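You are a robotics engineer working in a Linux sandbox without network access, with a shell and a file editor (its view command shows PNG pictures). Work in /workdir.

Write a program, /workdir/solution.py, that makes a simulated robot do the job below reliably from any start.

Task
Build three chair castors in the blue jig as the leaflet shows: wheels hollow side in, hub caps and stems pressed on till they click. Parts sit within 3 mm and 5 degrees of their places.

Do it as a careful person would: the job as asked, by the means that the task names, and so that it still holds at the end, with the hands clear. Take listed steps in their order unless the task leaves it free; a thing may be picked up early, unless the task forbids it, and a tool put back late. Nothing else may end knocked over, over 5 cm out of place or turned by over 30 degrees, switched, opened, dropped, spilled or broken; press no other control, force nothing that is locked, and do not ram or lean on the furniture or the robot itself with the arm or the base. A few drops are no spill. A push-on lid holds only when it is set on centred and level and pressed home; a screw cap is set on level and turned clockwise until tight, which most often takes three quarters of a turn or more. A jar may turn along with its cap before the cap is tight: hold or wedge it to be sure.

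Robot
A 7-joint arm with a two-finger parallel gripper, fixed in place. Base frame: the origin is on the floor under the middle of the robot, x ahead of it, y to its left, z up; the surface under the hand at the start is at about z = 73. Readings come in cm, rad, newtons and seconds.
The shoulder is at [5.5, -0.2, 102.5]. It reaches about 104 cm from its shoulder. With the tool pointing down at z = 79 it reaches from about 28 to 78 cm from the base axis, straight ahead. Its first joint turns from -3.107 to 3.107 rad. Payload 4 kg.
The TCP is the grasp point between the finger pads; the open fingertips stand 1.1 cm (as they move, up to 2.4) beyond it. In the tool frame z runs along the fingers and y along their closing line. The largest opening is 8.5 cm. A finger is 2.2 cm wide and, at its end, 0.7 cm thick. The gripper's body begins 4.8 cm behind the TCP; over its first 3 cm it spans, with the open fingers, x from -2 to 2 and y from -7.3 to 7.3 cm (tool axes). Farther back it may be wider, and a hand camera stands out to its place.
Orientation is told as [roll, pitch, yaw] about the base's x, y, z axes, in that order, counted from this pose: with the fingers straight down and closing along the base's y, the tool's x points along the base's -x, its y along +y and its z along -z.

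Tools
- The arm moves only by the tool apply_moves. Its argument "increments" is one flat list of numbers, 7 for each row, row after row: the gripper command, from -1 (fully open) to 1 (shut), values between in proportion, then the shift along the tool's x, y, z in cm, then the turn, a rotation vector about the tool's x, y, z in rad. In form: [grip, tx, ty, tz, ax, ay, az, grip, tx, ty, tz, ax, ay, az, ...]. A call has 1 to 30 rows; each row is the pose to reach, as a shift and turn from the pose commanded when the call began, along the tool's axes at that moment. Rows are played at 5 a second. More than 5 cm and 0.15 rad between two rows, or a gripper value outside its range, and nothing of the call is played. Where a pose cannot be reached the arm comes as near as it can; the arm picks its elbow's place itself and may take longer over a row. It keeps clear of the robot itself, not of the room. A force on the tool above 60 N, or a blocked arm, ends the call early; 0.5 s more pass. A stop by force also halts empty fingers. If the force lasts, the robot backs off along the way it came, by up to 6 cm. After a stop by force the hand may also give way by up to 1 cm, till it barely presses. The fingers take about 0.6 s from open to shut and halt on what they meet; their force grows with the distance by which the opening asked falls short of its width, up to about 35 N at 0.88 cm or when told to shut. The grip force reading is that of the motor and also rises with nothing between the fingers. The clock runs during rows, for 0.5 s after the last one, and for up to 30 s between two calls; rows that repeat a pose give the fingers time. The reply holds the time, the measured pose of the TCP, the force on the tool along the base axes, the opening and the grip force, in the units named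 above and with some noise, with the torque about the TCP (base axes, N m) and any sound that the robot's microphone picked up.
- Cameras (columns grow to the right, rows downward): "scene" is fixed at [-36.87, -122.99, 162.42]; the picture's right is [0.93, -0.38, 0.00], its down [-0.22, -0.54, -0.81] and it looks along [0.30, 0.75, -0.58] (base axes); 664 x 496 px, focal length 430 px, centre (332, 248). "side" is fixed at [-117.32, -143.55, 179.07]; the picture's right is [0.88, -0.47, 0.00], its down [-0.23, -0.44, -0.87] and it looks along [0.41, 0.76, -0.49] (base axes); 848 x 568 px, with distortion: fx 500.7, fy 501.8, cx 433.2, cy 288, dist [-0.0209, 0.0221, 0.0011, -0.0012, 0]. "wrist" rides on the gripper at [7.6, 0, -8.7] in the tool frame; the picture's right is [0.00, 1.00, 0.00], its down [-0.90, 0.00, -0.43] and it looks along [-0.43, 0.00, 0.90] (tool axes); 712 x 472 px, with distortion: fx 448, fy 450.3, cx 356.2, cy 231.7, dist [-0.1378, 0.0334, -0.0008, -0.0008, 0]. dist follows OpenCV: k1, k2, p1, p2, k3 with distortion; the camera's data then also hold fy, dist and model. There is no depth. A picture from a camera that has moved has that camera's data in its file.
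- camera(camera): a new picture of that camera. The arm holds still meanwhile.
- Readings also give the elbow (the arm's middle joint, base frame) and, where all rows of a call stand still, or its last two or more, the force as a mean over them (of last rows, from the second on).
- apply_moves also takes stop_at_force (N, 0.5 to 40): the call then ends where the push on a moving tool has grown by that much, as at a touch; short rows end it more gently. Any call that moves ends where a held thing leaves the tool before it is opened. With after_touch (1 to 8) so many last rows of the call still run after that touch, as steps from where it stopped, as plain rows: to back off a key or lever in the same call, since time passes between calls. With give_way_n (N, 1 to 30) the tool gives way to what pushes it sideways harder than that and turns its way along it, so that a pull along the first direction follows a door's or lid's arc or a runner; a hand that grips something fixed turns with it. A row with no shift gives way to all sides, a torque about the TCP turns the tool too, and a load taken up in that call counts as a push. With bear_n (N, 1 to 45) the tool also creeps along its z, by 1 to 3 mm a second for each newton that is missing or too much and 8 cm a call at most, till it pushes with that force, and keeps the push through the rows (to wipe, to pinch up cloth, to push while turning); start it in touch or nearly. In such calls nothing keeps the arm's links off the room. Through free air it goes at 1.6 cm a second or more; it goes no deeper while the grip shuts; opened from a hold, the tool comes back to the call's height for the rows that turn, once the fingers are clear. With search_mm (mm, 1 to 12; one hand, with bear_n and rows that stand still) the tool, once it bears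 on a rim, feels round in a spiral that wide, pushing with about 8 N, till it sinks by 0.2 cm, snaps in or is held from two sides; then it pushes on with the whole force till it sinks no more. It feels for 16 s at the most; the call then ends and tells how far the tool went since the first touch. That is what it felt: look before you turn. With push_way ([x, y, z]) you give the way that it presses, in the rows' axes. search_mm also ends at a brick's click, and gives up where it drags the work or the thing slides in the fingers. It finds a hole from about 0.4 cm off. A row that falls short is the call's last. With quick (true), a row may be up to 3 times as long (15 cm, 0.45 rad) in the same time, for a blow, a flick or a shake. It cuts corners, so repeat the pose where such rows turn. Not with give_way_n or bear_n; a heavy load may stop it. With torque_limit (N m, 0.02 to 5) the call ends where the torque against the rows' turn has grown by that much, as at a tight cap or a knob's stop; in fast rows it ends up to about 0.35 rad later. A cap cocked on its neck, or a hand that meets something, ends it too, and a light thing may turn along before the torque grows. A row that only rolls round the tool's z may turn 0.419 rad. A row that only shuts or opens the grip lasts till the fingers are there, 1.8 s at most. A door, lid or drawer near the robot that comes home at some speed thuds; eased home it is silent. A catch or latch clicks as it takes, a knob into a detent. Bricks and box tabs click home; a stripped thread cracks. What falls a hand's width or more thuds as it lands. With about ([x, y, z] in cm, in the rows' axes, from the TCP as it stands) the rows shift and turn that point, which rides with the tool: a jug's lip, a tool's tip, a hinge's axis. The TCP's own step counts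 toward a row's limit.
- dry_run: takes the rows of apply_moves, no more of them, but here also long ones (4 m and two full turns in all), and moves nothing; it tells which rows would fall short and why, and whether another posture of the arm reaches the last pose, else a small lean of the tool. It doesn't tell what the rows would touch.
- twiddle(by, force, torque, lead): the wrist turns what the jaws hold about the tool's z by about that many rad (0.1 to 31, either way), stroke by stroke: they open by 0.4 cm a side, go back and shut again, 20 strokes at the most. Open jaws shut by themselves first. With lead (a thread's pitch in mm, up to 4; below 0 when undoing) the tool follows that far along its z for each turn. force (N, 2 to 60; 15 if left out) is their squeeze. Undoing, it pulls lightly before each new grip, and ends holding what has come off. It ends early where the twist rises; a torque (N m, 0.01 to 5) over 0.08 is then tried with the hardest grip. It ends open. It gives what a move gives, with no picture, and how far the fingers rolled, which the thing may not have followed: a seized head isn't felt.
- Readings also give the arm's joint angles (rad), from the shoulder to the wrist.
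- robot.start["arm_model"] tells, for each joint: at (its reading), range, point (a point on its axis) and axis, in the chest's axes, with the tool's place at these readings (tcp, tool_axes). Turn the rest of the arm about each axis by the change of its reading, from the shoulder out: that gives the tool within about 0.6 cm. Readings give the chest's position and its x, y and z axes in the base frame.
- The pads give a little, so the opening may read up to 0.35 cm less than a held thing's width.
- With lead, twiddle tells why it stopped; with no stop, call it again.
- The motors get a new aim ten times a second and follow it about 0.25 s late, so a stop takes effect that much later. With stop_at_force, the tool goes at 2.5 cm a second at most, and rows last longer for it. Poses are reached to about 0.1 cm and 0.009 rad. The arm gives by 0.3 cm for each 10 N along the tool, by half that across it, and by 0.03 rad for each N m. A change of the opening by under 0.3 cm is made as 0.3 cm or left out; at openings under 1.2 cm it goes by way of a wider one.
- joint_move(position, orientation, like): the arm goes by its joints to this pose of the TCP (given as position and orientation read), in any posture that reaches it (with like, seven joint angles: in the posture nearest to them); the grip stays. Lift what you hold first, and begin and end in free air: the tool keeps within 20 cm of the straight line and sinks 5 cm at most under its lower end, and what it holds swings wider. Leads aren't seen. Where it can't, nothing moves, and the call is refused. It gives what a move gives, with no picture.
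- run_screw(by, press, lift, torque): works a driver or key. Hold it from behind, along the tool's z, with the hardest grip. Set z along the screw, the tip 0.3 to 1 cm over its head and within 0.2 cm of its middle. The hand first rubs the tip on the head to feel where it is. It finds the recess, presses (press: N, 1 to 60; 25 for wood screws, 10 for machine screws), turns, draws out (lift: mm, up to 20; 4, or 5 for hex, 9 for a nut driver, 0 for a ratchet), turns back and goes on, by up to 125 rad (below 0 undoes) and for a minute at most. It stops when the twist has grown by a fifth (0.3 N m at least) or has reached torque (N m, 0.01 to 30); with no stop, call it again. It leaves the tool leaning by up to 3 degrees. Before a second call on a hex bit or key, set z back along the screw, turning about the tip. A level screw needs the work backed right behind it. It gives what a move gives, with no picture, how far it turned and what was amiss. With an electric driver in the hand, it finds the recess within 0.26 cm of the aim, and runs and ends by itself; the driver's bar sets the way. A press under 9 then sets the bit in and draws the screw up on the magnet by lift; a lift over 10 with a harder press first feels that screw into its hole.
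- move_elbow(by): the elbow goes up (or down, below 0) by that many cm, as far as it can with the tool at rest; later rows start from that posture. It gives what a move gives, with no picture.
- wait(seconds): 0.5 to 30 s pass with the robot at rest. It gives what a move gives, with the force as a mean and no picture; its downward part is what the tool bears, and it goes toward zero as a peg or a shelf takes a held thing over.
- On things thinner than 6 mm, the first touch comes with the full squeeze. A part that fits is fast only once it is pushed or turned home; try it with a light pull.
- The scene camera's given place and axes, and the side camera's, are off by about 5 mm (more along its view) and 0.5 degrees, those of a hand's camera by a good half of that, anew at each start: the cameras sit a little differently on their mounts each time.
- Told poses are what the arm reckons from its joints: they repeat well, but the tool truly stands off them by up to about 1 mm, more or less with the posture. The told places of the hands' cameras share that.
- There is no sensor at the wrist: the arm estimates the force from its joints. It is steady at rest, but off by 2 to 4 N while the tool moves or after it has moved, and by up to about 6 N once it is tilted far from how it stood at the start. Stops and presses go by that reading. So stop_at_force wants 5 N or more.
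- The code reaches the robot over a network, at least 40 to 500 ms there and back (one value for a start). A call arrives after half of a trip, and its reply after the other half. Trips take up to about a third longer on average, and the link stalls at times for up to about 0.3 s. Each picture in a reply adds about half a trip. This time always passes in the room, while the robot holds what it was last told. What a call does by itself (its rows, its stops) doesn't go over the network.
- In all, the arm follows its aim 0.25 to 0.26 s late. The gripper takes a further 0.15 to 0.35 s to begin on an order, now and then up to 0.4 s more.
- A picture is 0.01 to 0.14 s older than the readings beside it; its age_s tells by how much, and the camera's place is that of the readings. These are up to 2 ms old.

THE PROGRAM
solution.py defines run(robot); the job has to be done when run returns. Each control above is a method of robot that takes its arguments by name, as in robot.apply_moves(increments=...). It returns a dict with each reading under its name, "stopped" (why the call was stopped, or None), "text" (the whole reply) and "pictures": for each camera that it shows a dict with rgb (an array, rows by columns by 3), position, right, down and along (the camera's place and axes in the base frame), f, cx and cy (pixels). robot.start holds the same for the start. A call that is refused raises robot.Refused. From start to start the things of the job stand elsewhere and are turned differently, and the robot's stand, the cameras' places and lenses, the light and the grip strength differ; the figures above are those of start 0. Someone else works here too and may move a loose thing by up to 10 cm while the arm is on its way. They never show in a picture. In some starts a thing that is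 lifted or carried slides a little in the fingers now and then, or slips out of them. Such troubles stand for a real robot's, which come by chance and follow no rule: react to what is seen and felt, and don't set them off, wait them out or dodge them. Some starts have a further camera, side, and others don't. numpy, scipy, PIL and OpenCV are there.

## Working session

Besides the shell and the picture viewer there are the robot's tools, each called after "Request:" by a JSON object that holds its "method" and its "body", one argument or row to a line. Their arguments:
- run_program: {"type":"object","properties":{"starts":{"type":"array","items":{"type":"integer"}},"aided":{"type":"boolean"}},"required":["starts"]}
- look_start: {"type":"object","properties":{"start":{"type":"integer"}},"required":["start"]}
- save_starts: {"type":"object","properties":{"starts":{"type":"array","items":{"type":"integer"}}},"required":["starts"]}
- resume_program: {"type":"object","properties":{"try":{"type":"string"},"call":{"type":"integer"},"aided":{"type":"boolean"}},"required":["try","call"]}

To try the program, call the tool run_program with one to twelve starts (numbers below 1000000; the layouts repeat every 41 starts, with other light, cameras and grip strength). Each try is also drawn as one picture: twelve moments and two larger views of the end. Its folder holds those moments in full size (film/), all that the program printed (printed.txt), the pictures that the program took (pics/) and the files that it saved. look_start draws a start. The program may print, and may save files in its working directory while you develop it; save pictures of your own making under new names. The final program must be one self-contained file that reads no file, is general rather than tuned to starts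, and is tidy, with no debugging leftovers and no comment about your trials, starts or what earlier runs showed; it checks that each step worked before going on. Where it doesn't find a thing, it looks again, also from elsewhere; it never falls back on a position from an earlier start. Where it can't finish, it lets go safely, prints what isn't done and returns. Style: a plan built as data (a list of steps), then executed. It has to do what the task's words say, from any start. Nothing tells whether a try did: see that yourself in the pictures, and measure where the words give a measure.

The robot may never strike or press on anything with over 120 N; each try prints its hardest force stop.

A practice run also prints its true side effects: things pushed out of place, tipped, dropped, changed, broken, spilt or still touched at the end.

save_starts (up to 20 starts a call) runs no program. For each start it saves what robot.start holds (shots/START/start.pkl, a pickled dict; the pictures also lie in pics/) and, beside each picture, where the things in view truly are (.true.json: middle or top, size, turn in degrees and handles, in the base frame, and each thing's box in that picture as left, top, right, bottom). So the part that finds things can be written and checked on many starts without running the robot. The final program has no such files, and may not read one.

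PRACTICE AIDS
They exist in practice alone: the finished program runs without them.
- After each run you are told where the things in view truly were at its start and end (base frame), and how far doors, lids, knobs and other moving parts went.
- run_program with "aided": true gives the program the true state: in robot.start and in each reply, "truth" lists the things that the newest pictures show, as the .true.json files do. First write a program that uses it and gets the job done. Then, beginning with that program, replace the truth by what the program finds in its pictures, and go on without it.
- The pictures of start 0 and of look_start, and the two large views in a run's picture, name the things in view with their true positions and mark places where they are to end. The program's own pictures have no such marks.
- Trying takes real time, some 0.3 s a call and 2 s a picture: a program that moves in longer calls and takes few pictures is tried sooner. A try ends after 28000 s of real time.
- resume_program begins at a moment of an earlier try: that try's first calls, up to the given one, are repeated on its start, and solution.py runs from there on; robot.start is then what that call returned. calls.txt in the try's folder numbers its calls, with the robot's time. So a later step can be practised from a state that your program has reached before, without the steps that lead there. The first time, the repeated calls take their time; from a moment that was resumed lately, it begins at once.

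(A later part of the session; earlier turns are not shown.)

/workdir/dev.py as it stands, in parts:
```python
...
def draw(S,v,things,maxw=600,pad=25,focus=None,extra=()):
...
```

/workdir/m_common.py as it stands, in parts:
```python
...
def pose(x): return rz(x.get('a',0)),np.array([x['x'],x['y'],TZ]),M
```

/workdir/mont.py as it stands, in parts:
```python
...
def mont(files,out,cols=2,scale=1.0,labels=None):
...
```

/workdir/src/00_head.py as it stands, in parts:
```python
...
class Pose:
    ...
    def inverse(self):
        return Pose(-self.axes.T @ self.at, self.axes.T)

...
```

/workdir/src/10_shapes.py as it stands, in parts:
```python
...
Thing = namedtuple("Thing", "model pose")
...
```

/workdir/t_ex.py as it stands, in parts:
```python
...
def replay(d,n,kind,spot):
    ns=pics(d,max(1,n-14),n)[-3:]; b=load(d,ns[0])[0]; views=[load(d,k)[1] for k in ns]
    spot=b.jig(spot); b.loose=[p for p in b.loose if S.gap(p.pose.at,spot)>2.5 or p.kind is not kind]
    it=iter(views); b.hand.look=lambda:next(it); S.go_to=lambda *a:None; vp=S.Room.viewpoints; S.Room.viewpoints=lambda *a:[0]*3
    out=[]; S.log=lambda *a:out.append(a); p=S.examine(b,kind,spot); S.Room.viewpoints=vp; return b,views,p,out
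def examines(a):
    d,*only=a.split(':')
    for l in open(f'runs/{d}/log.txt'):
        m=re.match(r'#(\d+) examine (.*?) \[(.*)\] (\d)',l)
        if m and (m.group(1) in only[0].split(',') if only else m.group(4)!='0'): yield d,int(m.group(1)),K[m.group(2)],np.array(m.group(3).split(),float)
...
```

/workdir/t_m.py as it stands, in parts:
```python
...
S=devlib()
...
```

```bash
cd /workdir && cat src/70_fit* src/80_plan*; cat build.py devhead.py e5.py e10.py d1.py e11.py d2.py t_ex.py lg.sh
```

```text
# ----------------------------------------------------------------- fitting

HOVER = 0.7
ENTRY_TRIES = [(0.0, 0.0)] * 2 + [(radius * np.cos(angle), radius * np.sin(angle))
                                  for radius in (0.12, 0.24) for angle in np.arange(6) * PI / 3]
CRADLE_DEPTH = 0.86
ON_BLOCK = Grip((*BLOCK[:2], BODY_WIDTH), None, 0.0, 0)
ON_CAP = Grip((0, 0, CAP_HEIGHT), None, 0.0, 0)
ROUND_BLOCK = Grip((-4.7, SOCKET[1], BODY_WIDTH + 0.2), None, 4.0, 0)


def locate_held(view, held):
    """The held part's pose in the tool's axes: where it was, unless it is seen to have slid down or aside."""
    model, before = held.kind.model, view.tool @ held.pose
    pads = Pose.level(before(held.grip.tips) + 0.5 * UP, heading(view.tool))
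    spin = 0.05 * (held.kind is CASTOR_BODY)

    def slid(pose, x):
        return pads @ NO_MOUNT_ERROR.nudged(x) @ pads.inverse() @ pose

    def fit(guess, spread):
        sighting = Sighting(view, model, lambda x: slid(guess, x), lambda x: view.camera, view.fingers)
        x, support, shown = fit_edges([sighting], spread, (5, 4, 3, 2, 2))
        return Fit(view.tool.inverse() @ slid(guess, x), support, shown)

    firm = fit(before, (0.05, 0.05, 0.02, 0.003, 0.005, spin))
    tilts = [slid(before, np.array([0, 0, 0, 0, tilt, 0])) for tilt in np.arange(-0.4, 0.41, 0.05)]
    slides = [(np.outer(np.arange(-0.2, 1.3, 0.05), -UP), (0.02, 0.05, 0.3, 0.01, 0.1, spin)),
              (np.outer(np.arange(-1, 1.01, 0.04), pads.axes[:, 0]), (0.3, 0.05, 0.02, 0.01, 0.1, spin))]
    slides = [fit(search([view], model, tilts, shifts)[0], spread) for shifts, spread in slides]
    loose = max(slides, key=lambda fit: fit.support)
    log("held", *[f"{f.pose(held.grip.tips) - held.pose(held.grip.tips)} {Rotation.from_matrix(f.pose.axes @ held.pose.axes.T).as_rotvec()} {f.support:.2f} |" for f in (firm, loose)])
    return loose if loose.support > firm.support + 0.1 else firm


def draw_back(bench):
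    """Draws a held stem straight out of the socket that it is in."""
    hand = bench.hand
    if hand.held and hand.held.kind is CASTOR_STEM:
        collar = bench.jig.inverse()(hand.pose(hand.held.pose.at)) - CASTOR_STEM.seat
        if collar[0] > -STEM_PIN - 0.3 and any(np.hypot(collar[1] - y, collar[2]) < 0.5 for y in STATIONS):
            hand.move(hand.pose.shifted(-(collar[0] + STEM_PIN + HOVER) * bench.jig.axes[:, 0]), pace=0.4)


class Fitting:
    """A held part on the way to its seat."""

    def __init__(self, bench, step):
        self.bench, self.hand, self.step = bench, bench.hand, step
        self.kind, self.seat = step.kind, step.seat(bench.jig)
        self.way = bench.jig.axes @ step.kind.way
        room, held = Room(bench), self.hand.held
        self.tool = room.cheapest(room.deliveries(step, held.grip, held.pose), "the seat")

    def short_by(self, distance):
        return self.tool.shifted(-distance * self.way)

    def left(self):
        return float((self.tool.at - self.hand.pose.at) @ self.way)

    def bring(self):
        height = self.tool.at[2] + self.bench.table + CARRY_HEIGHT - self.seat.at[2]
        draw_back(self.bench)
        self.hand.travel(self.short_by(self.kind.entry + HOVER), height)

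    def aim(self):
        """Measures the part in the hand and the jig in one picture, and the tool's pose at the seat from them."""
        view = self.hand.look()
        fit = locate_held(view, self.hand.held)
        jig = locate([view], JIG, self.bench.jig, (0.1, 0.1, 0.03, 0, 0, 0.002),
                     in_front=[Thing(self.kind.model, view.tool @ fit.pose), *self.bench.assembly()[1:]])
        log("jig", jig.pose.at - self.bench.jig.at, round(jig.support, 2), round(jig.shown, 2))
        if fit.support < 0.35:
            self.hand.open_to(0)
            self.hand.check_hold()
            raise Mishap(f"the {self.kind.name} cannot be made out in the hand")
        self.hand.held, self.seat = self.hand.held._replace(pose=fit.pose), self.step.seat(jig.pose)
        upright = self.seat @ fit.pose.inverse()
        spin = wrap(heading(self.tool) - heading(upright)) if self.kind.round else 0.0
        self.tool = self.seat @ Pose.level((0, 0, 0), spin) @ fit.pose.inverse()

    def enter(self):
        """Starts the part on its mate, trying round the aim where it meets the rim."""
        hand, entry = self.hand, self.kind.entry
        hand.heard = ""
        across = np.cross(self.way, self.seat.axes[:, 1]), self.seat.axes[:, 1]
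        for count, offset in enumerate(ENTRY_TRIES):
            if count < 2:
                self.aim()
                aimed = self.tool
            self.tool = aimed.shifted(np.dot(offset, across))
            hand.feel((self.short_by(entry + 0.3), 0.4), (self.short_by(max(entry - 0.7, -0.2)), 0.12))
            log("enter", count, hand.reply["stopped"] is not None, hand.pose.at - self.short_by(entry).at, hand.force)
            if self.left() < entry - 0.28:
                return
            hand.move(self.short_by(entry + HOVER))
        raise Mishap(f"the {self.kind.name} does not go on")

    def lower(self, to):
        """Goes on until the part is that far from its seat, or touches."""
        if self.left() > to + 0.15:
            self.hand.feel((self.short_by(min(to + 0.7, self.left())), 0.4), (self.short_by(to), 0.12))
        log("lower", self.hand.pose.at - self.tool.at, self.hand.force)

    def press_home(self, least, most):
        """Pushes harder and harder until it has clicked and the least force is reached, then takes the load off."""
        self.lower(0.1)
        hand, start, rest, pushed = self.hand, self.hand.pose.at, self.hand.force, 0.0
        while self.left() > -0.6 and pushed < 3 and (rest - hand.force) @ self.way < (least if hand.clicked else most):
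            hand.move(hand.pose.shifted(0.2 * self.way))
            pushed += 0.2
        log("press", round(pushed / 0.2), hand.heard, hand.pose.at - self.tool.at, hand.force)
        hand.move(hand.pose.shifted(min(0, (hand.pose.at - start) @ self.way - pushed) * self.way))
        if not hand.clicked:
            raise Mishap(f"the {self.kind.name} did not click")

    def rise(self):
        self.hand.move(lifted(self.bench, self.hand.pose, CARRY_HEIGHT + 0.5))

    def let_go(self):
        self.bench.last_place = self.seat.at
        self.hand.let_go()
        self.rise()

    def go_over(self, grip, yaws=(0, PI)):
        """Goes with an empty hand to above a place on the part, and makes the pose down there the aim."""
        room, hand = Room(self.bench), self.hand
        tools = [self.seat @ tool_on(grip, yaw, lean) for yaw in yaws for lean in LEANS]
        options = [Option(tool, room.strain(tool) + 0.3 * abs(hand.twist(tool) - hand.twist(self.tool)), [], grip.width)
                   for tool in tools]
        self.tool = room.cheapest(options, f"the {self.kind.name}")
        hand.aim_fingers(grip.width)
        above = lifted(self.bench, self.tool, CARRY_HEIGHT + 0.5)
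        hand.travel(self.short_by(min(2.0, above.at[2] - self.tool.at[2])), above.at[2])

    def block_is_down(self):
        """Feels how high the top of the block is."""
        self.go_over(ON_BLOCK)
        self.hand.feel((self.short_by(1.2), 0.4), (self.short_by(-0.25), 0.15))
        height = self.left()
        log("block", round(height, 2), self.hand.force)
        self.rise()
        return height < CRADLE_DEPTH / 2

    def sweep_block(self, by):
        """Slides a block that lies on the cradle's wall to and fro, so that it drops in."""
        self.go_over(ROUND_BLOCK)
        tool, swing = self.tool, ((ROUND_BLOCK.width - BODY_WIDTH) / 2 + by) * self.seat.axes[:, 1]
        self.hand.feel((tool, 0.3), (tool.shifted(swing), 0.15), (tool.shifted(-swing), 0.15), (tool, 0.6))
        self.rise()


def set_down(fitting):
    fitting.enter()
    fitting.lower(-0.3)
    fitting.let_go()


def set_in_cradle(fitting):
    fitting.enter()
    fitting.lower(CRADLE_DEPTH - 0.15)
    fitting.let_go()
    for by in (0.2, 0.35, 0.5):
        if fitting.block_is_down():
            return
        fitting.sweep_block(by)
    if not fitting.block_is_down():
        raise Mishap("the body does not drop into its cradle")


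def press_on(fitting):
    """The push that snaps a cap on would slide it in the grip, so the shut fingertips give it from above."""
    fitting.enter()
    fitting.hand.move(fitting.short_by(0.3))
    fitting.let_go()
    fitting.go_over(ON_CAP, ALL_ROUND)
    fitting.press_home(least=18, most=32)
    fitting.hand.aim_fingers(open_for(HUB_CAP.grips[0]))
    fitting.rise()


def push_in(fitting):
    fitting.enter()
    fitting.press_home(least=3, most=18)
    fitting.let_go()


def shows_seated(bench, step, view):
    seat, way = step.seat(bench.jig), bench.jig.axes @ step.kind.way
    others = [Thing(JIG, bench.jig.shifted(-0.1 * UP)),
              *(Thing(other.kind.model, other.seat(bench.jig)) for other in bench.built if other != step)]
    spread = (0.1, 0.1, 0.2, 0.03, 0.03, 0.05 * (not step.kind.round))
    fit = max((locate([view], step.kind.model, seat.shifted(-back * way), spread, in_front=others)
               for back in (0, 0.4, 0.8)), key=lambda fit: fit.support)
    off = seat.inverse() @ fit.pose
    log("after", off.at, turn_between(np.eye(3), off.axes), round(fit.support, 2), round(fit.shown, 2))
    return fit.support > 0.45 and np.linalg.norm(off.at) < 0.35 and off.lean < 0.1


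def is_seated(bench, step):
    """Whether the step's part is seen in its seat, from where the hand is or else from two other sides."""
    hand = bench.hand
    if shows_seated(bench, step, hand.look()):
        return True
    hand.aim_fingers(FULL_OPENING)
    for pose in Room(bench).viewpoints(step.seat(bench.jig).at, 19, 2):
        go_to(bench, pose)
        if shows_seated(bench, step, hand.look()):
            return True
    return False
# -------------------------------------------------------------------- plan

LEAFLET = [(AXLE_PIN, set_down), (LOWER_WHEEL, set_down), (CASTOR_BODY, set_in_cradle),
           (UPPER_WHEEL, set_down), (HUB_CAP, press_on), (CASTOR_STEM, push_in)]
PLAN = [Step(kind, station, action) for kind, action in LEAFLET for station in range(len(STATIONS))]
TRIES = 8


def recheck_axles(bench, place):
    """Takes back the steps whose bare axles something near a place has knocked out."""
    last_place = bench.last_place
    for step in list(bench.built):
        bare = all(other is step or other.station != step.station for other in bench.built)
        if bare and gap(place, step.seat(bench.jig).at) < 15 and not is_seated(bench, step):
            bench.built.remove(step)
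    bench.last_place = last_place


def in_the_way(bench, part):
    """Whether a part lies at the jig or the tray; a stem on the tray is where it belongs."""
    raised_stem = part.kind is CASTOR_STEM and part.outline[:, 2].min() > bench.table + 0.5
    return distances(part.outline, bench.assembly() if raised_stem else bench.fixtures()).min() < 1


def gather(bench, plan):
    """Sees to it that the parts still wanted are known, that the next one stands ready, and that none lies at the jig."""
    for _ in range(14):
        wanted = [step.kind for step in plan if step not in bench.built]
        short = [kind for kind in KINDS if len(bench.all_of(kind)) < wanted.count(kind)]
        short = [bench.astray] if bench.astray else short
        awkward = [part for part in bench.loose if part.stray and (
            part.kind is wanted[0] and not bench.ready(part.kind) or in_the_way(bench, part))]
        if short:
            found, bench.astray = hunt(bench, short[0]), None
            if not found:
                raise Lost(short[0])
        elif awkward:
            turn_over(bench, awkward[0])
            recheck_axles(bench, awkward[0].pose.at)
        else:
            return
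    raise Mishap("a fallen part does not stay upright")


def carry_out(bench, step):
    take(bench, approach(bench, step))
    fitting = Fitting(bench, step)
    fitting.bring()
    step.action(fitting)
    if not is_seated(bench, step):
        raise Mishap(f"the {step.kind.name} is not in its place")
    bench.built.append(step)
    bench.astray = None


def free_hand(bench):
    hand = bench.hand
    draw_back(bench)
    hand.move(hand.pose.shifted(max(0, bench.table + CARRY_HEIGHT + 6 - hand.pose.at[2]) * UP), pace=1.0)
    hand.check_hold()
    if hand.held:
        put_aside(bench)


def attempt(bench, what, action, *details):
    """Runs an action and tells whether it went without a mishap."""
    try:
        action(bench, *details)
    except (Mishap, bench.hand.robot.Refused) as mishap:
        print(f"At the {what}: {mishap}.")
        log("MISHAP", mishap)
        if isinstance(mishap, Slip):
            bench.last_place = bench.hand.pose.at
        elif not isinstance(mishap, Gone):
            bench.failed += bench.chosen
        return False
    return True


def regain(bench, step):
    if not (any(attempt(bench, step, free_hand) for _ in range(3))
            and any(attempt(bench, step, recheck_axles, bench.last_place) for _ in range(3))):
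        raise Unfinished("the hand cannot be freed")


def advance(bench, plan):
    gather(bench, plan)
    carry_out(bench, next(step for step in plan if step not in bench.built))


def without(plan, step):
    """The plan less a step and those that build on it."""
    earlier = KINDS[:KINDS.index(step.kind)]
    return [other for other in plan if other.station != step.station or other.kind in earlier]


def execute(bench, plan):
    """Does the steps in their order. A castor that lacks a part, or for which a step keeps failing, is left."""
    mishaps = Counter()
    while steps := [step for step in plan if step not in bench.built]:
        try:
            if attempt(bench, steps[0], advance, plan):
                continue
        except Lost as lost:
            print(f"One {lost.kind.name} cannot be found.")
            plan = without(plan, [step for step in steps if step.kind is lost.kind][-1])
            continue
        regain(bench, steps[0])
        mishaps[steps[0]] += 1
        if mishaps[steps[0]] >= TRIES:
            plan = without(plan, steps[0])


def withdraw(hand):
    """Lets go of what is still held, after lowering it until it rests, and lifts the hand clear."""
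    with suppress(Mishap, hand.robot.Refused):
        if hand.held:
            hand.feel((hand.pose.shifted((TABLE_GUESS - hand.pose.at[2]) * UP), 0.4))
            hand.let_go()
    with suppress(hand.robot.Refused):
        hand.move(hand.within_reach(hand.pose.shifted(max(0, TABLE_GUESS + 22 - hand.pose.at[2]) * UP)))


def run(robot):
    hand, built = Hand(robot), []
    try:
        bench = Bench(hand)
        built = bench.built
        execute(bench, PLAN)
    except (Unfinished, Mishap, robot.Refused) as reason:
        print(f"Stopping: {reason}.")
    withdraw(hand)
    left = [str(step) for step in PLAN if step not in built]
    print("Not done: " + ", ".join(left) + "." if left else "All three castors are built.")
"""build.py [footer ...]: solution.py = src/*.py + dev footers"""
import sys,glob
src='\n\n'.join(open(f).read().rstrip('\n')+'\n' for f in sorted(glob.glob('src/*.py')))
for f in sys.argv[1:]: src+='\n\n'+open(f).read()
open('solution.py','w').write(src); compile(src,'solution.py','exec'); print(len(src.splitlines()),'lines')
# ---- development hooks
import pickle as _pk, time as _time, sys as _sys, base64 as _b64, zlib as _zl
np.set_printoptions(precision=3,suppress=True,linewidth=170)
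_N=[0]
class Spy:
    def __init__(s,r): s.r=r; s.start=r.start; s.Refused=r.Refused
    def __getattr__(s,k):
        f=getattr(s.r,k)
        def g(**kw):
            out=f(**kw); _N[0]+=1
            if k=='camera': _pk.dump(out['pictures'],open(f'c{_N[0]:03d}.pkl','wb'))
            elif k=='dry_run': pass
            else:
                extra={a:b for a,b in out.items() if a not in ('stopped','text','time','position','orientation','wrist_force','mean force','wrist_torque','gripper_width','grasp_force','joint angles','elbow',"joints allow a turn about the tool's z of",'chest position','chest axes','pictures')}
                open('log.txt','a').write(f"#{_N[0]} {k} t={out['time']} { {a:b for a,b in kw.items() if a!='increments'} } p={out['position']} o={out['orientation']} f={out['wrist_force']} w={out['gripper_width']} g={out['grasp_force']} q={np.round(out['joint angles'],1).tolist()} {(out['stopped'] or '')[:45]} {extra or ''}\n")
                if (out['stopped'] and 'by as much as was asked' not in out['text']) or (extra and extra!={'heard':'snap'}): open('log.txt','a').write('   TEXT '+' | '.join(l for l in out['text'].splitlines() if l.split(':')[0] not in ('time','position','orientation','wrist_force','wrist_torque','gripper_width','grasp_force','joint angles','elbow','chest position','chest axes',"joints allow a turn about the tool's z of"))+'\n')
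            return out
        return g
def log(*a): print(f'#{_N[0]}',*a,file=open('log.txt','a'))
def plain(o):
    if isinstance(o,Pose): return ('Pose',o.at,o.axes)
    if isinstance(o,Part): return ('Part',o.kind.name,plain(o.pose),o.support,o.stray)
    if isinstance(o,Kind): return ('Kind',o.name)
    if isinstance(o,Step): return ('Step',o.kind.name,o.station)
    if isinstance(o,Map): return ('Map',o.middle,o.half,o.cell)
    if isinstance(o,list): return [plain(x) for x in o]
    return o
def unplain(o):
    if isinstance(o,tuple) and o and isinstance(o[0],str):
        if o[0]=='Pose': return Pose(o[1],o[2])
        if o[0]=='Part': return Part({k.name:k for k in KINDS}[o[1]],unplain(o[2]),*o[3:])
        if o[0]=='Step': return next(s for s in PLAN if (s.kind.name,s.station)==o[1:])
        if o[0]=='Kind': return {k.name:k for k in KINDS}[o[1]]
        if o[0]=='Map': return Map(*o[1:])
    if isinstance(o,list): return [unplain(x) for x in o]
    return o
def save_state(b,name=None):
    d={k:plain(v) for k,v in b.__dict__.items() if k!='hand'}; d['_mount']=plain(b.hand.mount); d['_open']=b.hand.opening_asked; d['_N']=_N[0]
    _pk.dump(d,open(f'state{name or "%03d"%_N[0]}.pkl','wb'))
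def load_state(hand,path):
    d=_pk.load(open(path,'rb')); b=Bench.__new__(Bench); b.hand=hand
    hand.mount=unplain(d.pop('_mount')); hand.opening_asked=d.pop('_open') if '_open' in d else (1-d.pop('_grip'))*FULL_OPENING/2; _N[0]=d.pop('_N')
    b.__dict__.update({k:unplain(v) for k,v in d.items()})
    if 'layout' not in d:
        import glob,os
        l=[unplain(x) for x in _pk.load(open(sorted(glob.glob(os.path.dirname(path)+'/state*.pkl'))[0],'rb'))['loose']]
        b.failed_grasps=[]; b.last_place=b.jig.at; b.layout=np.array([b.jig.at,*(p.pose.at for p in l)],np.float32)[:,:2]
    b.__dict__.setdefault('failed',[]); b.chosen=[]; b.__dict__.setdefault('astray',None); b.__dict__.setdefault('last_seen',None)
    b.layout=cv2.convexHull(np.ascontiguousarray(b.layout))
    return b
_carry=carry_out
def carry_out(b,step):
    save_state(b); _carry(b,step)
_regain=regain
def regain(b,step):
    save_state(b); _regain(b,step)
_run=run
def run(robot):
    t=_time.process_time(); _run(Spy(robot)); print('cpu',round(_time.process_time()-t))
# full plan with slips injected along the carry: SLIPS maps the number of a carry to the share of its way
_bring=Fitting.bring; _COUNT=[0]
def bring(self):
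    hand=self.hand; key=(self.kind.name,self.step.station)
    if key not in SLIPS: return _bring(self)
    share=SLIPS.pop(key); _play=hand.play
    def play(poses,**o):
        hand.play=_play
        n=max(3,int(share*len(poses))); _play(poses[:n-1],**o)
        hand.aim_fingers(hand.opening+1.5); held=hand.held; hand.held=None; _play(poses[n-1:n+2]); 
        log('forced slip',key,self.bench.jig.inverse()(hand.pose.at))
        raise Slip('forced slip')
    hand.play=play; _bring(self)
Fitting.bring=bring
_run0=run
def run(robot):
    global SLIPS
    rng=np.random.default_rng(int(abs(sum(robot.start['joint angles']))*1000)+SEED)
    SLIPS={(k.name,int(rng.integers(3))):float(rng.uniform(.25,.95)) for k in KINDS}
    _run0(robot)
SEED=7
# resume from a saved state: STATE is set by d2.py
_carry=carry_out
def carry_out(b,step):
    save_state(b); _carry(b,step)
_regain=regain
def regain(b,step):
    save_state(b); _regain(b,step)
def run(robot):
    t=_time.process_time(); robot=Spy(robot); hand=Hand(robot); b=load_state(hand,STATE); save_state(b)
    plan=globals().get('SUBPLAN',PLAN)
    try:
        if globals().get('REGAIN'): regain(b,plan[0])
        execute(b,plan)
    except (Unfinished,Mishap) as e: print('Stopping',e)
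    withdraw(hand); print('left',[str(s) for s in plan if s not in b.built],'cpu',round(_time.process_time()-t))
STATE='/workdir/runs/028_start4/state592.pkl'; REGAIN=True
# replay the examines of a run offline: t_ex.py run[:call,call] ...
from t_m import *
import time
K={k.name:k for k in S.KINDS}
def replay(d,n,kind,spot):
    ns=pics(d,max(1,n-14),n)[-3:]; b=load(d,ns[0])[0]; views=[load(d,k)[1] for k in ns]
    spot=b.jig(spot); b.loose=[p for p in b.loose if S.gap(p.pose.at,spot)>2.5 or p.kind is not kind]
    it=iter(views); b.hand.look=lambda:next(it); S.go_to=lambda *a:None; vp=S.Room.viewpoints; S.Room.viewpoints=lambda *a:[0]*3
    out=[]; S.log=lambda *a:out.append(a); p=S.examine(b,kind,spot); S.Room.viewpoints=vp; return b,views,p,out
def examines(a):
    d,*only=a.split(':')
    for l in open(f'runs/{d}/log.txt'):
        m=re.match(r'#(\d+) examine (.*?) \[(.*)\] (\d)',l)
        if m and (m.group(1) in only[0].split(',') if only else m.group(4)!='0'): yield d,int(m.group(1)),K[m.group(2)],np.array(m.group(3).split(),float)
if __name__=='__main__':
  ims=[];lab=[]
  for a in sys.argv[1:]:
    for d,n,kind,spot in examines(a):
        t=time.time(); b,views,p,out=replay(d,n,kind,spot); s=f'{d} {n} {kind.name} {out[0][-1]} -> {out[-1][2:] if len(out)>1 else None} {time.time()-t:.0f}s'
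        if p:
            ims.append(draw(S,views[1],[p.thing],maxw=260,pad=25)); lab.append(f'{d[4:]} {n} {p.support:.2f}')
            b.loose.append(p); t=time.time(); out.clear()
            try: g=S.turning_grasp(b,p); s+=f' | w{g.grip.width} lean {np.degrees(S.PI-g.tool.lean):.0f} side {g.tool.axes[2,1]:.2f} cost {out[-1][-1]} {time.time()-t:.0f}s'
            except S.Mishap as e: s+=str(e)
        print(re.sub(r'\s+',' ',s.replace('array','').replace('np.float64','')),flush=True)
  if ims: mont.mont(ims,'v/a.png',6,1,labels=lab)
#!/bin/bash
# lg.sh start [pattern] : short log of the newest try of a start
d=$(ls -d /workdir/runs/*_start$1 | tail -1); echo $d; grep -v ' apply_moves ' $d/log.txt | grep -E "${2:-.}" | sed -E 's/ +/ /g; s/array//g; s/([ \[-])0\./\1./g' | cut -c1-190
```

```bash
cd /workdir && sleep 120; cat o1.txt; cat t_m.py t_tg.py t_sh.py
```

```text
032_start83 299 body 2 -> ((([0.319, 5.676, 3.144]), 129, (1.3), 0.67),) 92s | w2.08 lean 36 side -0.55 cost 37.72 1s
032_start83 317 body 3 -> ((([-3.873, 2.81 , 1.528]), 54, (0.47), 0.34),) 73s
032_start83 668 stem 0 -> ((([-11.448, -0.072, 0.41 ]), 15, (0.64), 0.73),) 13s | w1.1 lean 0 side -0.00 cost 2.95 4s
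032_start83 731 stem 0 -> ((([-11.452, -0.092, 0.416]), 16, (0.63), 0.65),) 35s | w1.1 lean 0 side -0.00 cost 2.88 3s
from dev import *
import sys,re
S=devlib()
def load(d,n):
    d='runs/'+d; sts=[s for s in sorted(glob.glob(d+'/state*.pkl')) if int(s[-7:-4])<n]; b=state(S,sts[-1])
    w=[float(re.search(r' w=([\d.]+)',x).group(1)) for x in open(d+'/log.txt') if ' apply_moves ' in x and int(x.split()[0][1:])<n][-1]
    return b,S.View(cpic(f'{d}/c{n:03d}.pkl'),b.hand.mount,w)
def pics(d,a,b_): return [n for n in range(a,b_+1) if glob.glob(f'runs/{d}/c{n:03d}.pkl')]
def masks(sc,size=430):
    im=(255*np.clip(sc.view.colours(sc.area.points)[...,::-1]/230,0,1)**.7).astype(np.uint8).copy(); im[~sc.shown]//=3
    m=np.zeros_like(im); m[sc.is_bare]=90; m[sc.is_other]=(0,0,200); m[sc.is_grey]=(255,255,255); m[sc.is_green]=(0,255,0); m[sc.is_wood]=(0,90,150)
    return [cv2.resize(x[::-1],(size,size),interpolation=cv2.INTER_AREA) for x in (im,m)]
if __name__=='__main__':
    ims=[];lab=[]
    for a in sys.argv[1:]:
        d,n=a.split(':'); n=pics(d,int(n),int(n)+9)[0]; b,v=load(d,n); sc=S.Scan(v,b.table,b.table_colour,b.assembly())
        ims+=masks(sc,360); lab+=[f'{d}:{n}','']
        S.GOOD_SUPPORT=0.2; print(d,n,b.table_colour,[(p.kind.name,round(p.support,2)) for p in sc.parts([p for p in b.loose if S.gap(p.pose.at,v.tool.at)<3])])
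    mont.mont(ims,'v/a.png',4,1,labels=lab)
from t_ex import *
for d,n,kind,spot in examines(sys.argv[1]):
    b,views,p,out=replay(d,n,kind,spot); b.loose.append(p); room=S.Room(b); print(b.jig.inverse()(b.tray.at),b.jig.inverse()(p.pose.at),np.degrees(p.pose.yaw-b.jig.yaw))
    rows=[]
    for pinch in kind.pinches[24:]:
        for tool,c in S.pinch_poses(p,pinch,b.table):
            op=pinch.width+1; pts=tool(np.vstack([S.HAND_POINTS,S.finger_points(op)])); 
            ds=[S.distances(pts,[t]) for t in b.things(p)]; k=np.argmin([x.min() for x in ds])
            rows.append((round(room.crowding(tool,op,p),1),round(room.strain(tool),1),round(pinch.cost,2),c,round(np.degrees(S.PI-tool.lean)),k,round(ds[k].min(),2),b.jig.inverse()(pts[ds[k].argmin()]).round(1),tool.inverse()(pts[ds[k].argmin()]).round(1)))
    for r in sorted(rows,key=lambda r:r[0]+r[1])[:6]: print(*r)
from t_m import *
ims=[];lab=[]
for a in sys.argv[3:]:
    d,r=a.split(':'); lo,hi=map(int,(r+'-'+r).split('-')[:2])
    for n in pics(d,lo,hi):
        im=cpic(f'runs/{d}/c{n:03d}.pkl')['rgb']; ims.append((255*np.clip(im[...,::-1]/230.,0,1)**.7).astype(np.uint8)); lab.append(f'{d}:{n}')
mont.mont(ims,'v/a.png',int(sys.argv[1]),float(sys.argv[2]),labels=lab)
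```

```bash
cd /workdir && ls runs/032_start83/state* runs/032_start89/state* | tr '\n' ' '; bash lg.sh 83 'MISHAP|forced|found' | tail -20; cat > d2.py <<'E'
STATE='/workdir/runs/032_start83/state644.pkl'; REGAIN=True
E
python build.py devhead.py e11.py d2.py
```

```text
runs/032_start83/state025.pkl runs/032_start83/state037.pkl runs/032_start83/state051.pkl runs/032_start83/state058.pkl runs/032_start83/state129.pkl runs/032_start83/state142.pkl runs/032_start83/state149.pkl runs/032_start83/state195.pkl runs/032_start83/state208.pkl runs/032_start83/state246.pkl runs/032_start83/state257.pkl runs/032_start83/state274.pkl runs/032_start83/state283.pkl runs/032_start83/state302.pkl runs/032_start83/state441.pkl runs/032_start83/state457.pkl runs/032_start83/state469.pkl runs/032_start83/state481.pkl runs/032_start83/state505.pkl runs/032_start83/state512.pkl runs/032_start83/state596.pkl runs/032_start83/state622.pkl runs/032_start83/state637.pkl runs/032_start83/state644.pkl runs/032_start89/state025.pkl runs/032_start89/state032.pkl runs/032_start89/state060.pkl runs/032_start89/state076.pkl runs/032_start89/state144.pkl runs/032_start89/state157.pkl runs/032_start89/state169.pkl runs/032_start89/state181.pkl runs/032_start89/state190.pkl runs/032_start89/state207.pkl runs/032_start89/state221.pkl runs/032_start89/state239.pkl runs/032_start89/state246.pkl runs/032_start89/state260.pkl runs/032_start89/state358.pkl runs/032_start89/state377.pkl runs/032_start89/state390.pkl runs/032_start89/state397.pkl runs/032_start89/state416.pkl runs/032_start89/state506.pkl runs/032_start89/state512.pkl runs/032_start89/state527.pkl runs/032_start89/state542.pkl runs/032_start89/state566.pkl runs/032_start89/state590.pkl runs/032_start89/state599.pkl runs/032_start89/state643.pkl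 runs/032_start89/state661.pkl runs/032_start89/state680.pkl runs/032_start89/state699.pkl runs/032_start89/state718.pkl runs/032_start89/state737.pkl runs/032_start89/state756.pkl runs/032_start89/state757.pkl runs/032_start89/state773.pkl #246 found lower wheel (([ 9.66 , -6.245, -.284]), 1, np.float64(0.02), .85)
#283 forced slip ('body', 1) [ .127 -.043 9.032]
#283 MISHAP forced slip
#299 found body (([.319, 5.676, 3.143]), 129, np.float64(1.29), .67)
#302 MISHAP the fingers met something on the way down
#317 found body (([-2.163, 6.042, 3.589]), 130, np.float64(2.6), .32)
#324 found body (([-.075, .091, 1.604]), 2, np.float64(1.57), .33)
#336 found body (([-.814, 4.785, 3.394]), 121, np.float64(-.19), .31)
#416 found body (([23.387, 21.047, 2.781]), 125, np.float64(1.71), .39)
#434 found body (([22.597, 3.28 , 3.27 ]), 35, np.float64(1.86), .35)
#441 found body (([24.577, 7.738, 2.412]), 58, np.float64(1.3), .45)
#512 forced slip ('hub cap', 1) [-3.794 -7.667 9.312]
#512 MISHAP forced slip
#529 found hub cap None
#596 found hub cap (([25.431, -5.829, 3.895]), 127, np.float64(3.94), .75)
#644 forced slip ('stem', 1) [-9.287 -1.903 8.962]
#644 MISHAP forced slip
#661 found stem (([-1.321, 2.987, .917]), 83, np.float64(-.11), .47)
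#668 found stem (([-10.818, -.164, .541]), 3, np.float64(0.92), .49)
#731 found stem (([-11.148, -.148, .63 ]), 3, np.float64(1.04), .53)
2133 lines
```

Request:
{"method": "resume_program", "body": {
  "try": "032_start83",
  "call": 644
}}

```text
start 83: the program ran to its end; ended at 2312 s after 243 calls; force stops 0; side effects: castor cap2 on the floor; picture: runs/033_start83/film.png
truly, at the start (base frame, cm): 
truly, at the end (base frame, cm): 
One stem cannot be found.
One body cannot be found.
left ['body of castor 3', 'upper wheel of castor 3', 'hub cap of castor 3', 'stem of castor 3'] cpu 447
```

```bash
cd /workdir && bash lg.sh 83 | head -70
```

```text
/workdir/runs/033_start83
#649 move_elbow t=1581.5 {'by': 5.551692341724362} p=[26.09, -35.04, 91.12] o=[-.004, -.002, -1.573] f=[-1.9, .2, .7] w=8.52 g=0.0 q=[-1.3, .4, -.4, 1.8, .2, .9, 2.4] {'out of reach, approac
 TEXT out of reach, approached as far as the arm can: row 1
#654 stems [(([-.034, 4.205, .876]), .52, .55)]
#655 move_elbow t=1614.8 {'by': 4.865452036891952} p=[18.73, -47.91, 91.19] o=[.005, .002, .524] f=[-1.8, -.1, .7] w=8.52 g=0.0 q=[-1.1, .6, .3, 1.5, -.2, 1.1, -1.1] {'out of reach, approach
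 TEXT out of reach, approached as far as the arm can: row 1
#658 move_elbow t=1620.6 {'by': 4.3356082786152115} p=[34.07, -43.88, 85.19] o=[-.002, .0, -.522] f=[-1.3, .1, .3] w=8.52 g=0.0 q=[-.8, .7, .3, 1.5, -.2, .9, -2.5] {'out of reach, approached
 TEXT out of reach, approached as far as the arm can: row 1
#662 examine stem [.206 4.522 .828] 0
#662 found stem (([-2.022, 4.207, 1.092]), 35, np.float64(0.66), .46)
#663 move_elbow t=1661.5 {'by': 5.80431218168124} p=[41.11, -45.66, 85.09] o=[.002, -.002, -3.138] f=[-1.7, .3, .2] w=8.52 g=0.0 q=[-1.0, .8, -.2, 1.3, .2, 1.1, .8] {'out of reach, approache
 TEXT out of reach, approached as far as the arm can: row 1
#666 move_elbow t=1667.5 {'by': 5.21903374412264} p=[26.11, -39.85, 86.12] o=[.005, .0, -1.575] f=[-1.3, .7, -.3] w=8.52 g=0.0 q=[-1.3, .6, -.3, 1.8, .2, .8, 2.5] {'out of reach, approached 
 TEXT out of reach, approached as far as the arm can: row 1
#670 examine stem [-9.287 -1.903 1.8 ] 0
#670 found stem (([-9.502, -.158, -.002]), 21, np.float64(0.04), .48)
#671 move_elbow t=1707.9 {'by': 4.893777292336978} p=[24.24, -46.84, 86.16] o=[-.002, .001, 1.044] f=[-1.6, .2, 1.0] w=8.52 g=0.1 q=[-1.0, .7, .4, 1.6, -.3, .9, -.7] {'out of reach, approach
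 TEXT out of reach, approached as far as the arm can: row 1
#708 move_elbow t=1764.3 {'by': 4.965406701848622} p=[14.76, -49.36, 98.16] o=[-.002, .0, -.782] f=[-1.1, .3, .0] w=8.52 g=0.0 q=[-1.2, .5, .4, 1.4, -.2, 1.3, -2.4] {'out of reach, approache
 TEXT out of reach, approached as far as the arm can: row 1
#721 move_elbow t=1788.9 {'by': 5.598232185011739} p=[56.52, -34.56, 98.21] o=[.004, .003, -1.009] f=[-1.9, -1.1, 1.5] w=8.52 g=0.0 q=[-.7, .8, -.3, .9, .2, 1.5, 2.6] {'out of reach, approac
 TEXT out of reach, approached as far as the arm can: row 1
#727 stems [(([-28.729, -6.6 , -.393]), .53, 1.0)]
#728 move_elbow t=1835.5 {'by': 4.848982507842862} p=[31.04, -33.27, 98.14] o=[.002, .002, -.508] f=[-1.5, .0, -.7] w=8.52 g=0.1 q=[-.5, .3, .6, 1.7, -.2, 1.2, -2.5] {'out of reach, approach
 TEXT out of reach, approached as far as the arm can: row 1
#735 examine stem [-29.115 -6.505 -.441] 0
#735 found stem (([-30.518, -8.575, .292]), 16, np.float64(0.5), .19)
#743 move_elbow t=1885.9 {'by': 4.117471234273836} p=[18.78, -39.3, 91.07] o=[-.005, -.002, -.52] f=[-2.2, -.1, .3] w=8.52 g=0.1 q=[-.9, .4, .4, 1.8, -.2, .9, -2.2] {'out of reach, approache
 TEXT out of reach, approached as far as the arm can: row 1
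#749 examine body [-2.121 3.201 -.2 ] 2
#749 found body (([-1.859, 5.727, 3.963]), 119, np.float64(1.16), .32)
#750 move_elbow t=1930.9 {'by': 6.2265237595653105} p=[38.04, -43.05, 84.1] o=[.005, -.009, -2.616] f=[-.6, -.7, .7] w=8.52 g=0.0 q=[-1.1, .8, -.3, 1.5, .2, .9, 1.3] {'out of reach, approach
 TEXT out of reach, approached as far as the arm can: row 1
#756 examine body [-4.296 5.927 -.2 ] 2
#756 found body (([-2.222, 6.119, 3.441]), 111, np.float64(2.21), .37)
#757 move_elbow t=1974.5 {'by': 6.835848460054052} p=[31.87, -39.7, 84.18] o=[-.001, -.002, -.522] f=[-2.1, 1.3, .1] w=8.52 g=0.0 q=[-.8, .6, .4, 1.7, -.3, .8, -2.4] {'out of reach, approach
 TEXT out of reach, approached as far as the arm can: row 1
#761 examine body [-26.176 -.301 -.2 ] 0
#766 examine body [-9.287 -1.903 1.8 ] 0
#769 move_elbow t=1998.2 {'by': 4.84366422536695} p=[18.87, -53.34, 90.2] o=[.0, .0, 2.358] f=[-2.0, .0, .0] w=8.52 g=0.0 q=[-1.5, .7, -.3, 1.3, .2, 1.1, .4] {'out of reach, approached as fa
 TEXT out of reach, approached as far as the arm can: row 1
#786 move_elbow t=2021.2 {'by': 4.903192891467825} p=[35.75, -34.3, 90.15] o=[.002, .002, -2.353] f=[-1.4, .0, .0] w=8.52 g=0.1 q=[-1.1, .5, -.3, 1.7, .2, 1.0, 1.5] {'out of reach, approache
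 TEXT out of reach, approached as far as the arm can: row 1
#805 move_elbow t=2053.2 {'by': 4.966962223729951} p=[14.7, -49.4, 98.12] o=[-.001, .002, -.785] f=[-1.4, .4, 1.7] w=8.52 g=0.1 q=[-1.1, .5, .4, 1.4, -.2, 1.3, -2.4] {'out of reach, approach
 TEXT out of reach, approached as far as the arm can: row 1
#818 move_elbow t=2076.8 {'by': 5.209842583428781} p=[56.52, -34.55, 98.17] o=[-.002, -.002, -1.007] f=[-1.3, .3, .0] w=8.52 g=0.0 q=[-.7, .8, -.3, .9, .2, 1.5, 2.6] {'out of reach, approach
 TEXT out of reach, approached as far as the arm can: row 1
#825 move_elbow t=2094.2 {'by': 4.646116097134495} p=[31.02, -33.27, 98.12] o=[.0, .005, -.508] f=[-3.0, .6, .3] w=8.52 g=0.1 q=[-.5, .3, .5, 1.7, -.2, 1.2, -2.5] {'out of reach, approached 
 TEXT out of reach, approached as far as the arm can: row 1
#831 examine body [-5.281 2.439 -.2 ] 2
#831 found body (([-2.141, 6.413, 3.657]), 102, np.float64(1.76), .37)
#832 move_elbow t=2138.5 {'by': 5.909295085864812} p=[35.32, -41.4, 84.15] o=[.002, -.002, -2.612] f=[-1.9, 1.0, .3] w=8.52 g=0.0 q=[-1.1, .7, -.2, 1.6, .2, .9, 1.3] {'out of reach, approach
 TEXT out of reach, approached as far as the arm can: row 1
#838 examine body [-2.788 -4.155 -.2 ] 0
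#838 found body (([-1.602, -5.914, 2.078]), 119, np.float64(0.93), .3)
#839 move_elbow t=2182.3 {'by': 7.091456365538676} p=[25.86, -47.88, 84.17] o=[.004, .003, -.523] f=[-1.8, 1.8, .3] w=8.52 g=0.1 q=[-1.0, .7, .3, 1.5, -.2, .9, -2.3] {'out of reach, approach
 TEXT out of reach, approached as far as the arm can: row 1
#843 examine body [-22.158 -5.031 -.2 ] 0
#844 move_elbow t=2192.3 {'by': 4.683236219349766} p=[18.06, -38.56, 84.04] o=[.007, .0, 2.62] f=[-1.6, .9, .7] w=8.52 g=0.1 q=[-1.5, .5, -.3, 1.9, .2, .7, .5] {'out of reach, approached as 
 TEXT out of reach, approached as far as the arm can: row 1
#848 move_elbow t=2203.9 {'by': 7.982360607317446} p=[56.92, -20.13, 84.28] o=[.002, -.002, -1.052] f=[-2.4, 1.6, .2] w=8.52 g=0.0 q=[-.5, .8, -.3, 1.4, .3, 1.0, 2.3] {'out of reach, approac
 TEXT out of reach, approached as far as the arm can: row 1
#850 examine body [-.476 35.462 -.2 ] 0
#855 examine body [ 9.952 34.803 -.2 ] 0
#860 examine body [ 19.617 -22.423 -.2 ] 0
#867 examine body [25.401 20.689 -.2 ] 3
#867 found body (([23.883, 22.897, 3.516]), 120, np.float64(2.37), .35)
#871 examine body [12.661 35.747 -.2 ] 0
#871 cheapest the stem 5.11
#874 above stem of castor 2 1.1 0 (([-.039, .045, . ]), .76)
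```

View /workdir/runs/033_start83/film.png

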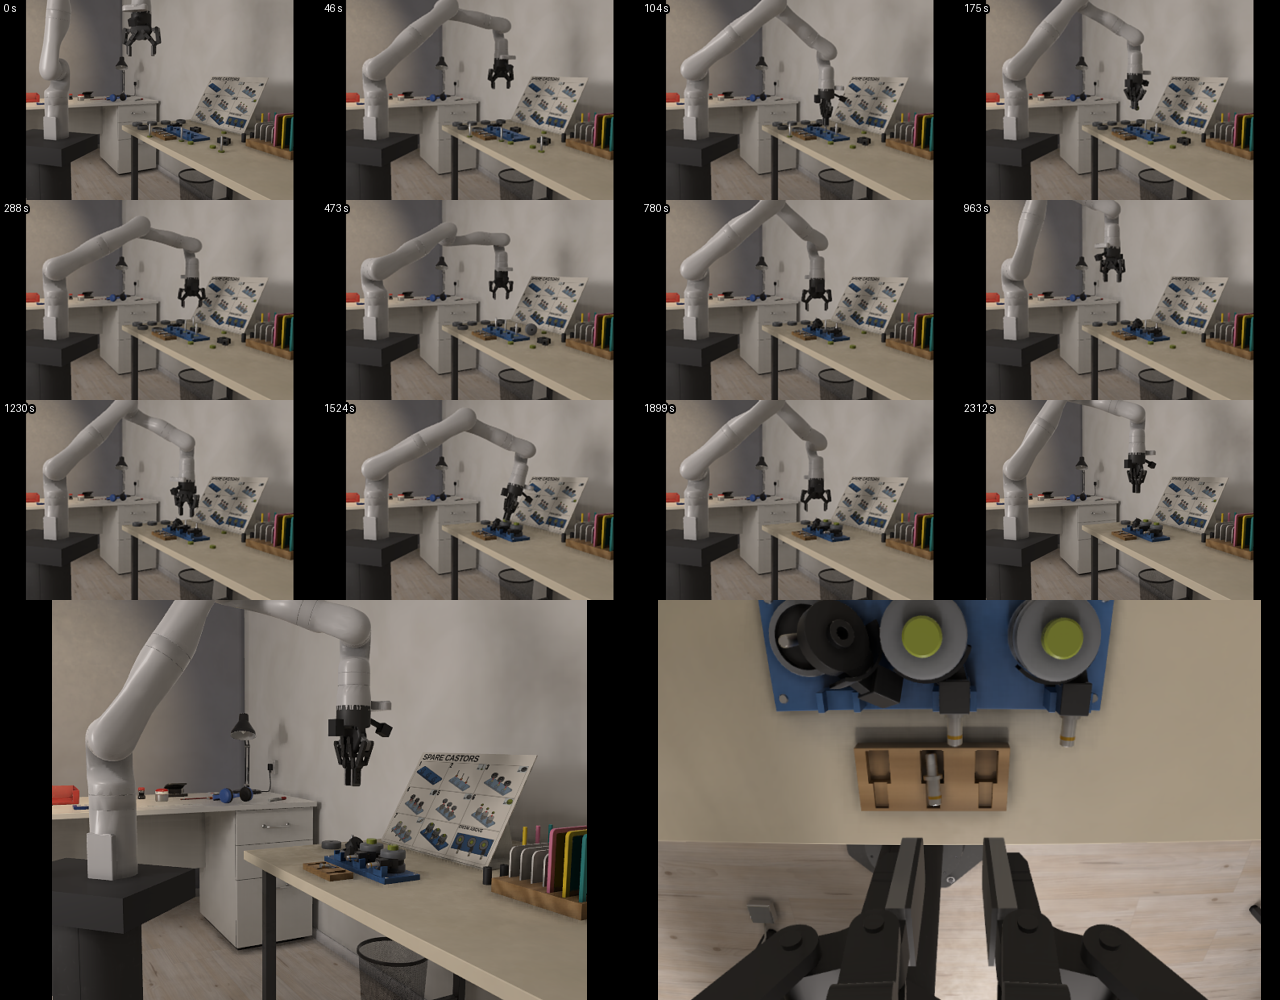

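```bash
cd /workdir && ls runs/033_start83/c6[67]*; cat > t_a.py <<'E'
from t_ex import *
for d,n,kind,spot in examines('033_start83:670'):
    b,views,p,out=replay(d,n,kind,spot); print(out)
    ims=[draw(S,v,[S.Thing(S.TRAY,b.tray)],maxw=420,pad=10) for v in views]
    mont.mont(ims,'v/a.png',3,1)
    print(b.last_seen,[(q.kind.name,b.jig.inverse()(q.pose.at)) for q in b.loose])
E
timeout 550 python t_a.py; sed -n '/^def draw/,/^def /p' dev.py
```

```text
runs/033_start83/c660.pkl
runs/033_start83/c662.pkl
runs/033_start83/c665.pkl
runs/033_start83/c668.pkl
runs/033_start83/c670.pkl
runs/033_start83/c673.pkl
runs/033_start83/c675.pkl
runs/033_start83/c677.pkl
runs/033_start83/c679.pkl
[('examine', 'stem', array([-9.287, -1.903,  1.8  ]), 0), ('found', 'stem', (array([-9.503, -0.162, -0.002]), 21, np.float64(0.04), 0.47))]
None [('stem', array([-11.42 ,  -4.575,   0.42 ])), ('upper wheel', array([ 4.355, 26.817, -1.2  ])), ('hub cap', array([25.035, -5.89 ,  4.195]))]
def draw(S,v,things,maxw=600,pad=25,focus=None,extra=()):
    uvs=[]
    for k,(model,pose) in enumerate(things):
        s=S.Sighting(v,model,lambda x:pose,lambda x:v.camera,[*v.fingers,*extra,*[t for j,t in enumerate(things) if j!=k]])
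        uvs.append(S.visible_edges(s,None)[1])
    f=np.vstack(uvs if focus is None else [uvs[i] for i in focus]) if uvs else np.zeros((0,2))
    if len(f)==0 or pad>500: lo,hi=np.array([0,0]),np.array([712,472])
    else: lo=np.maximum(f.min(0)-pad,0).astype(int); hi=np.minimum(f.max(0)+pad,[712,472]).astype(int)
    sc=min(maxw/(hi[0]-lo[0]),maxw*0.8/(hi[1]-lo[1]))
    im=(255*np.clip(v.rgb[lo[1]:hi[1],lo[0]:hi[0],::-1]/230.,0,1)**0.65).astype(np.uint8)
    im=cv2.resize(im,None,fx=sc,fy=sc,interpolation=cv2.INTER_CUBIC)
    for k,uv in enumerate(uvs):
        for q in np.round((uv-lo+.5)*sc-.5).astype(int):
            if 0<=q[0]<im.shape[1] and 0<=q[1]<im.shape[0]: im[q[1]:q[1]+2,q[0]:q[0]+1]=[(0,0,255),(0,255,255),(255,0,255),(255,255,0)][k%4]
    return im
np.set_printoptions(precision=3,suppress=True,linewidth=170)
def devlib():
```

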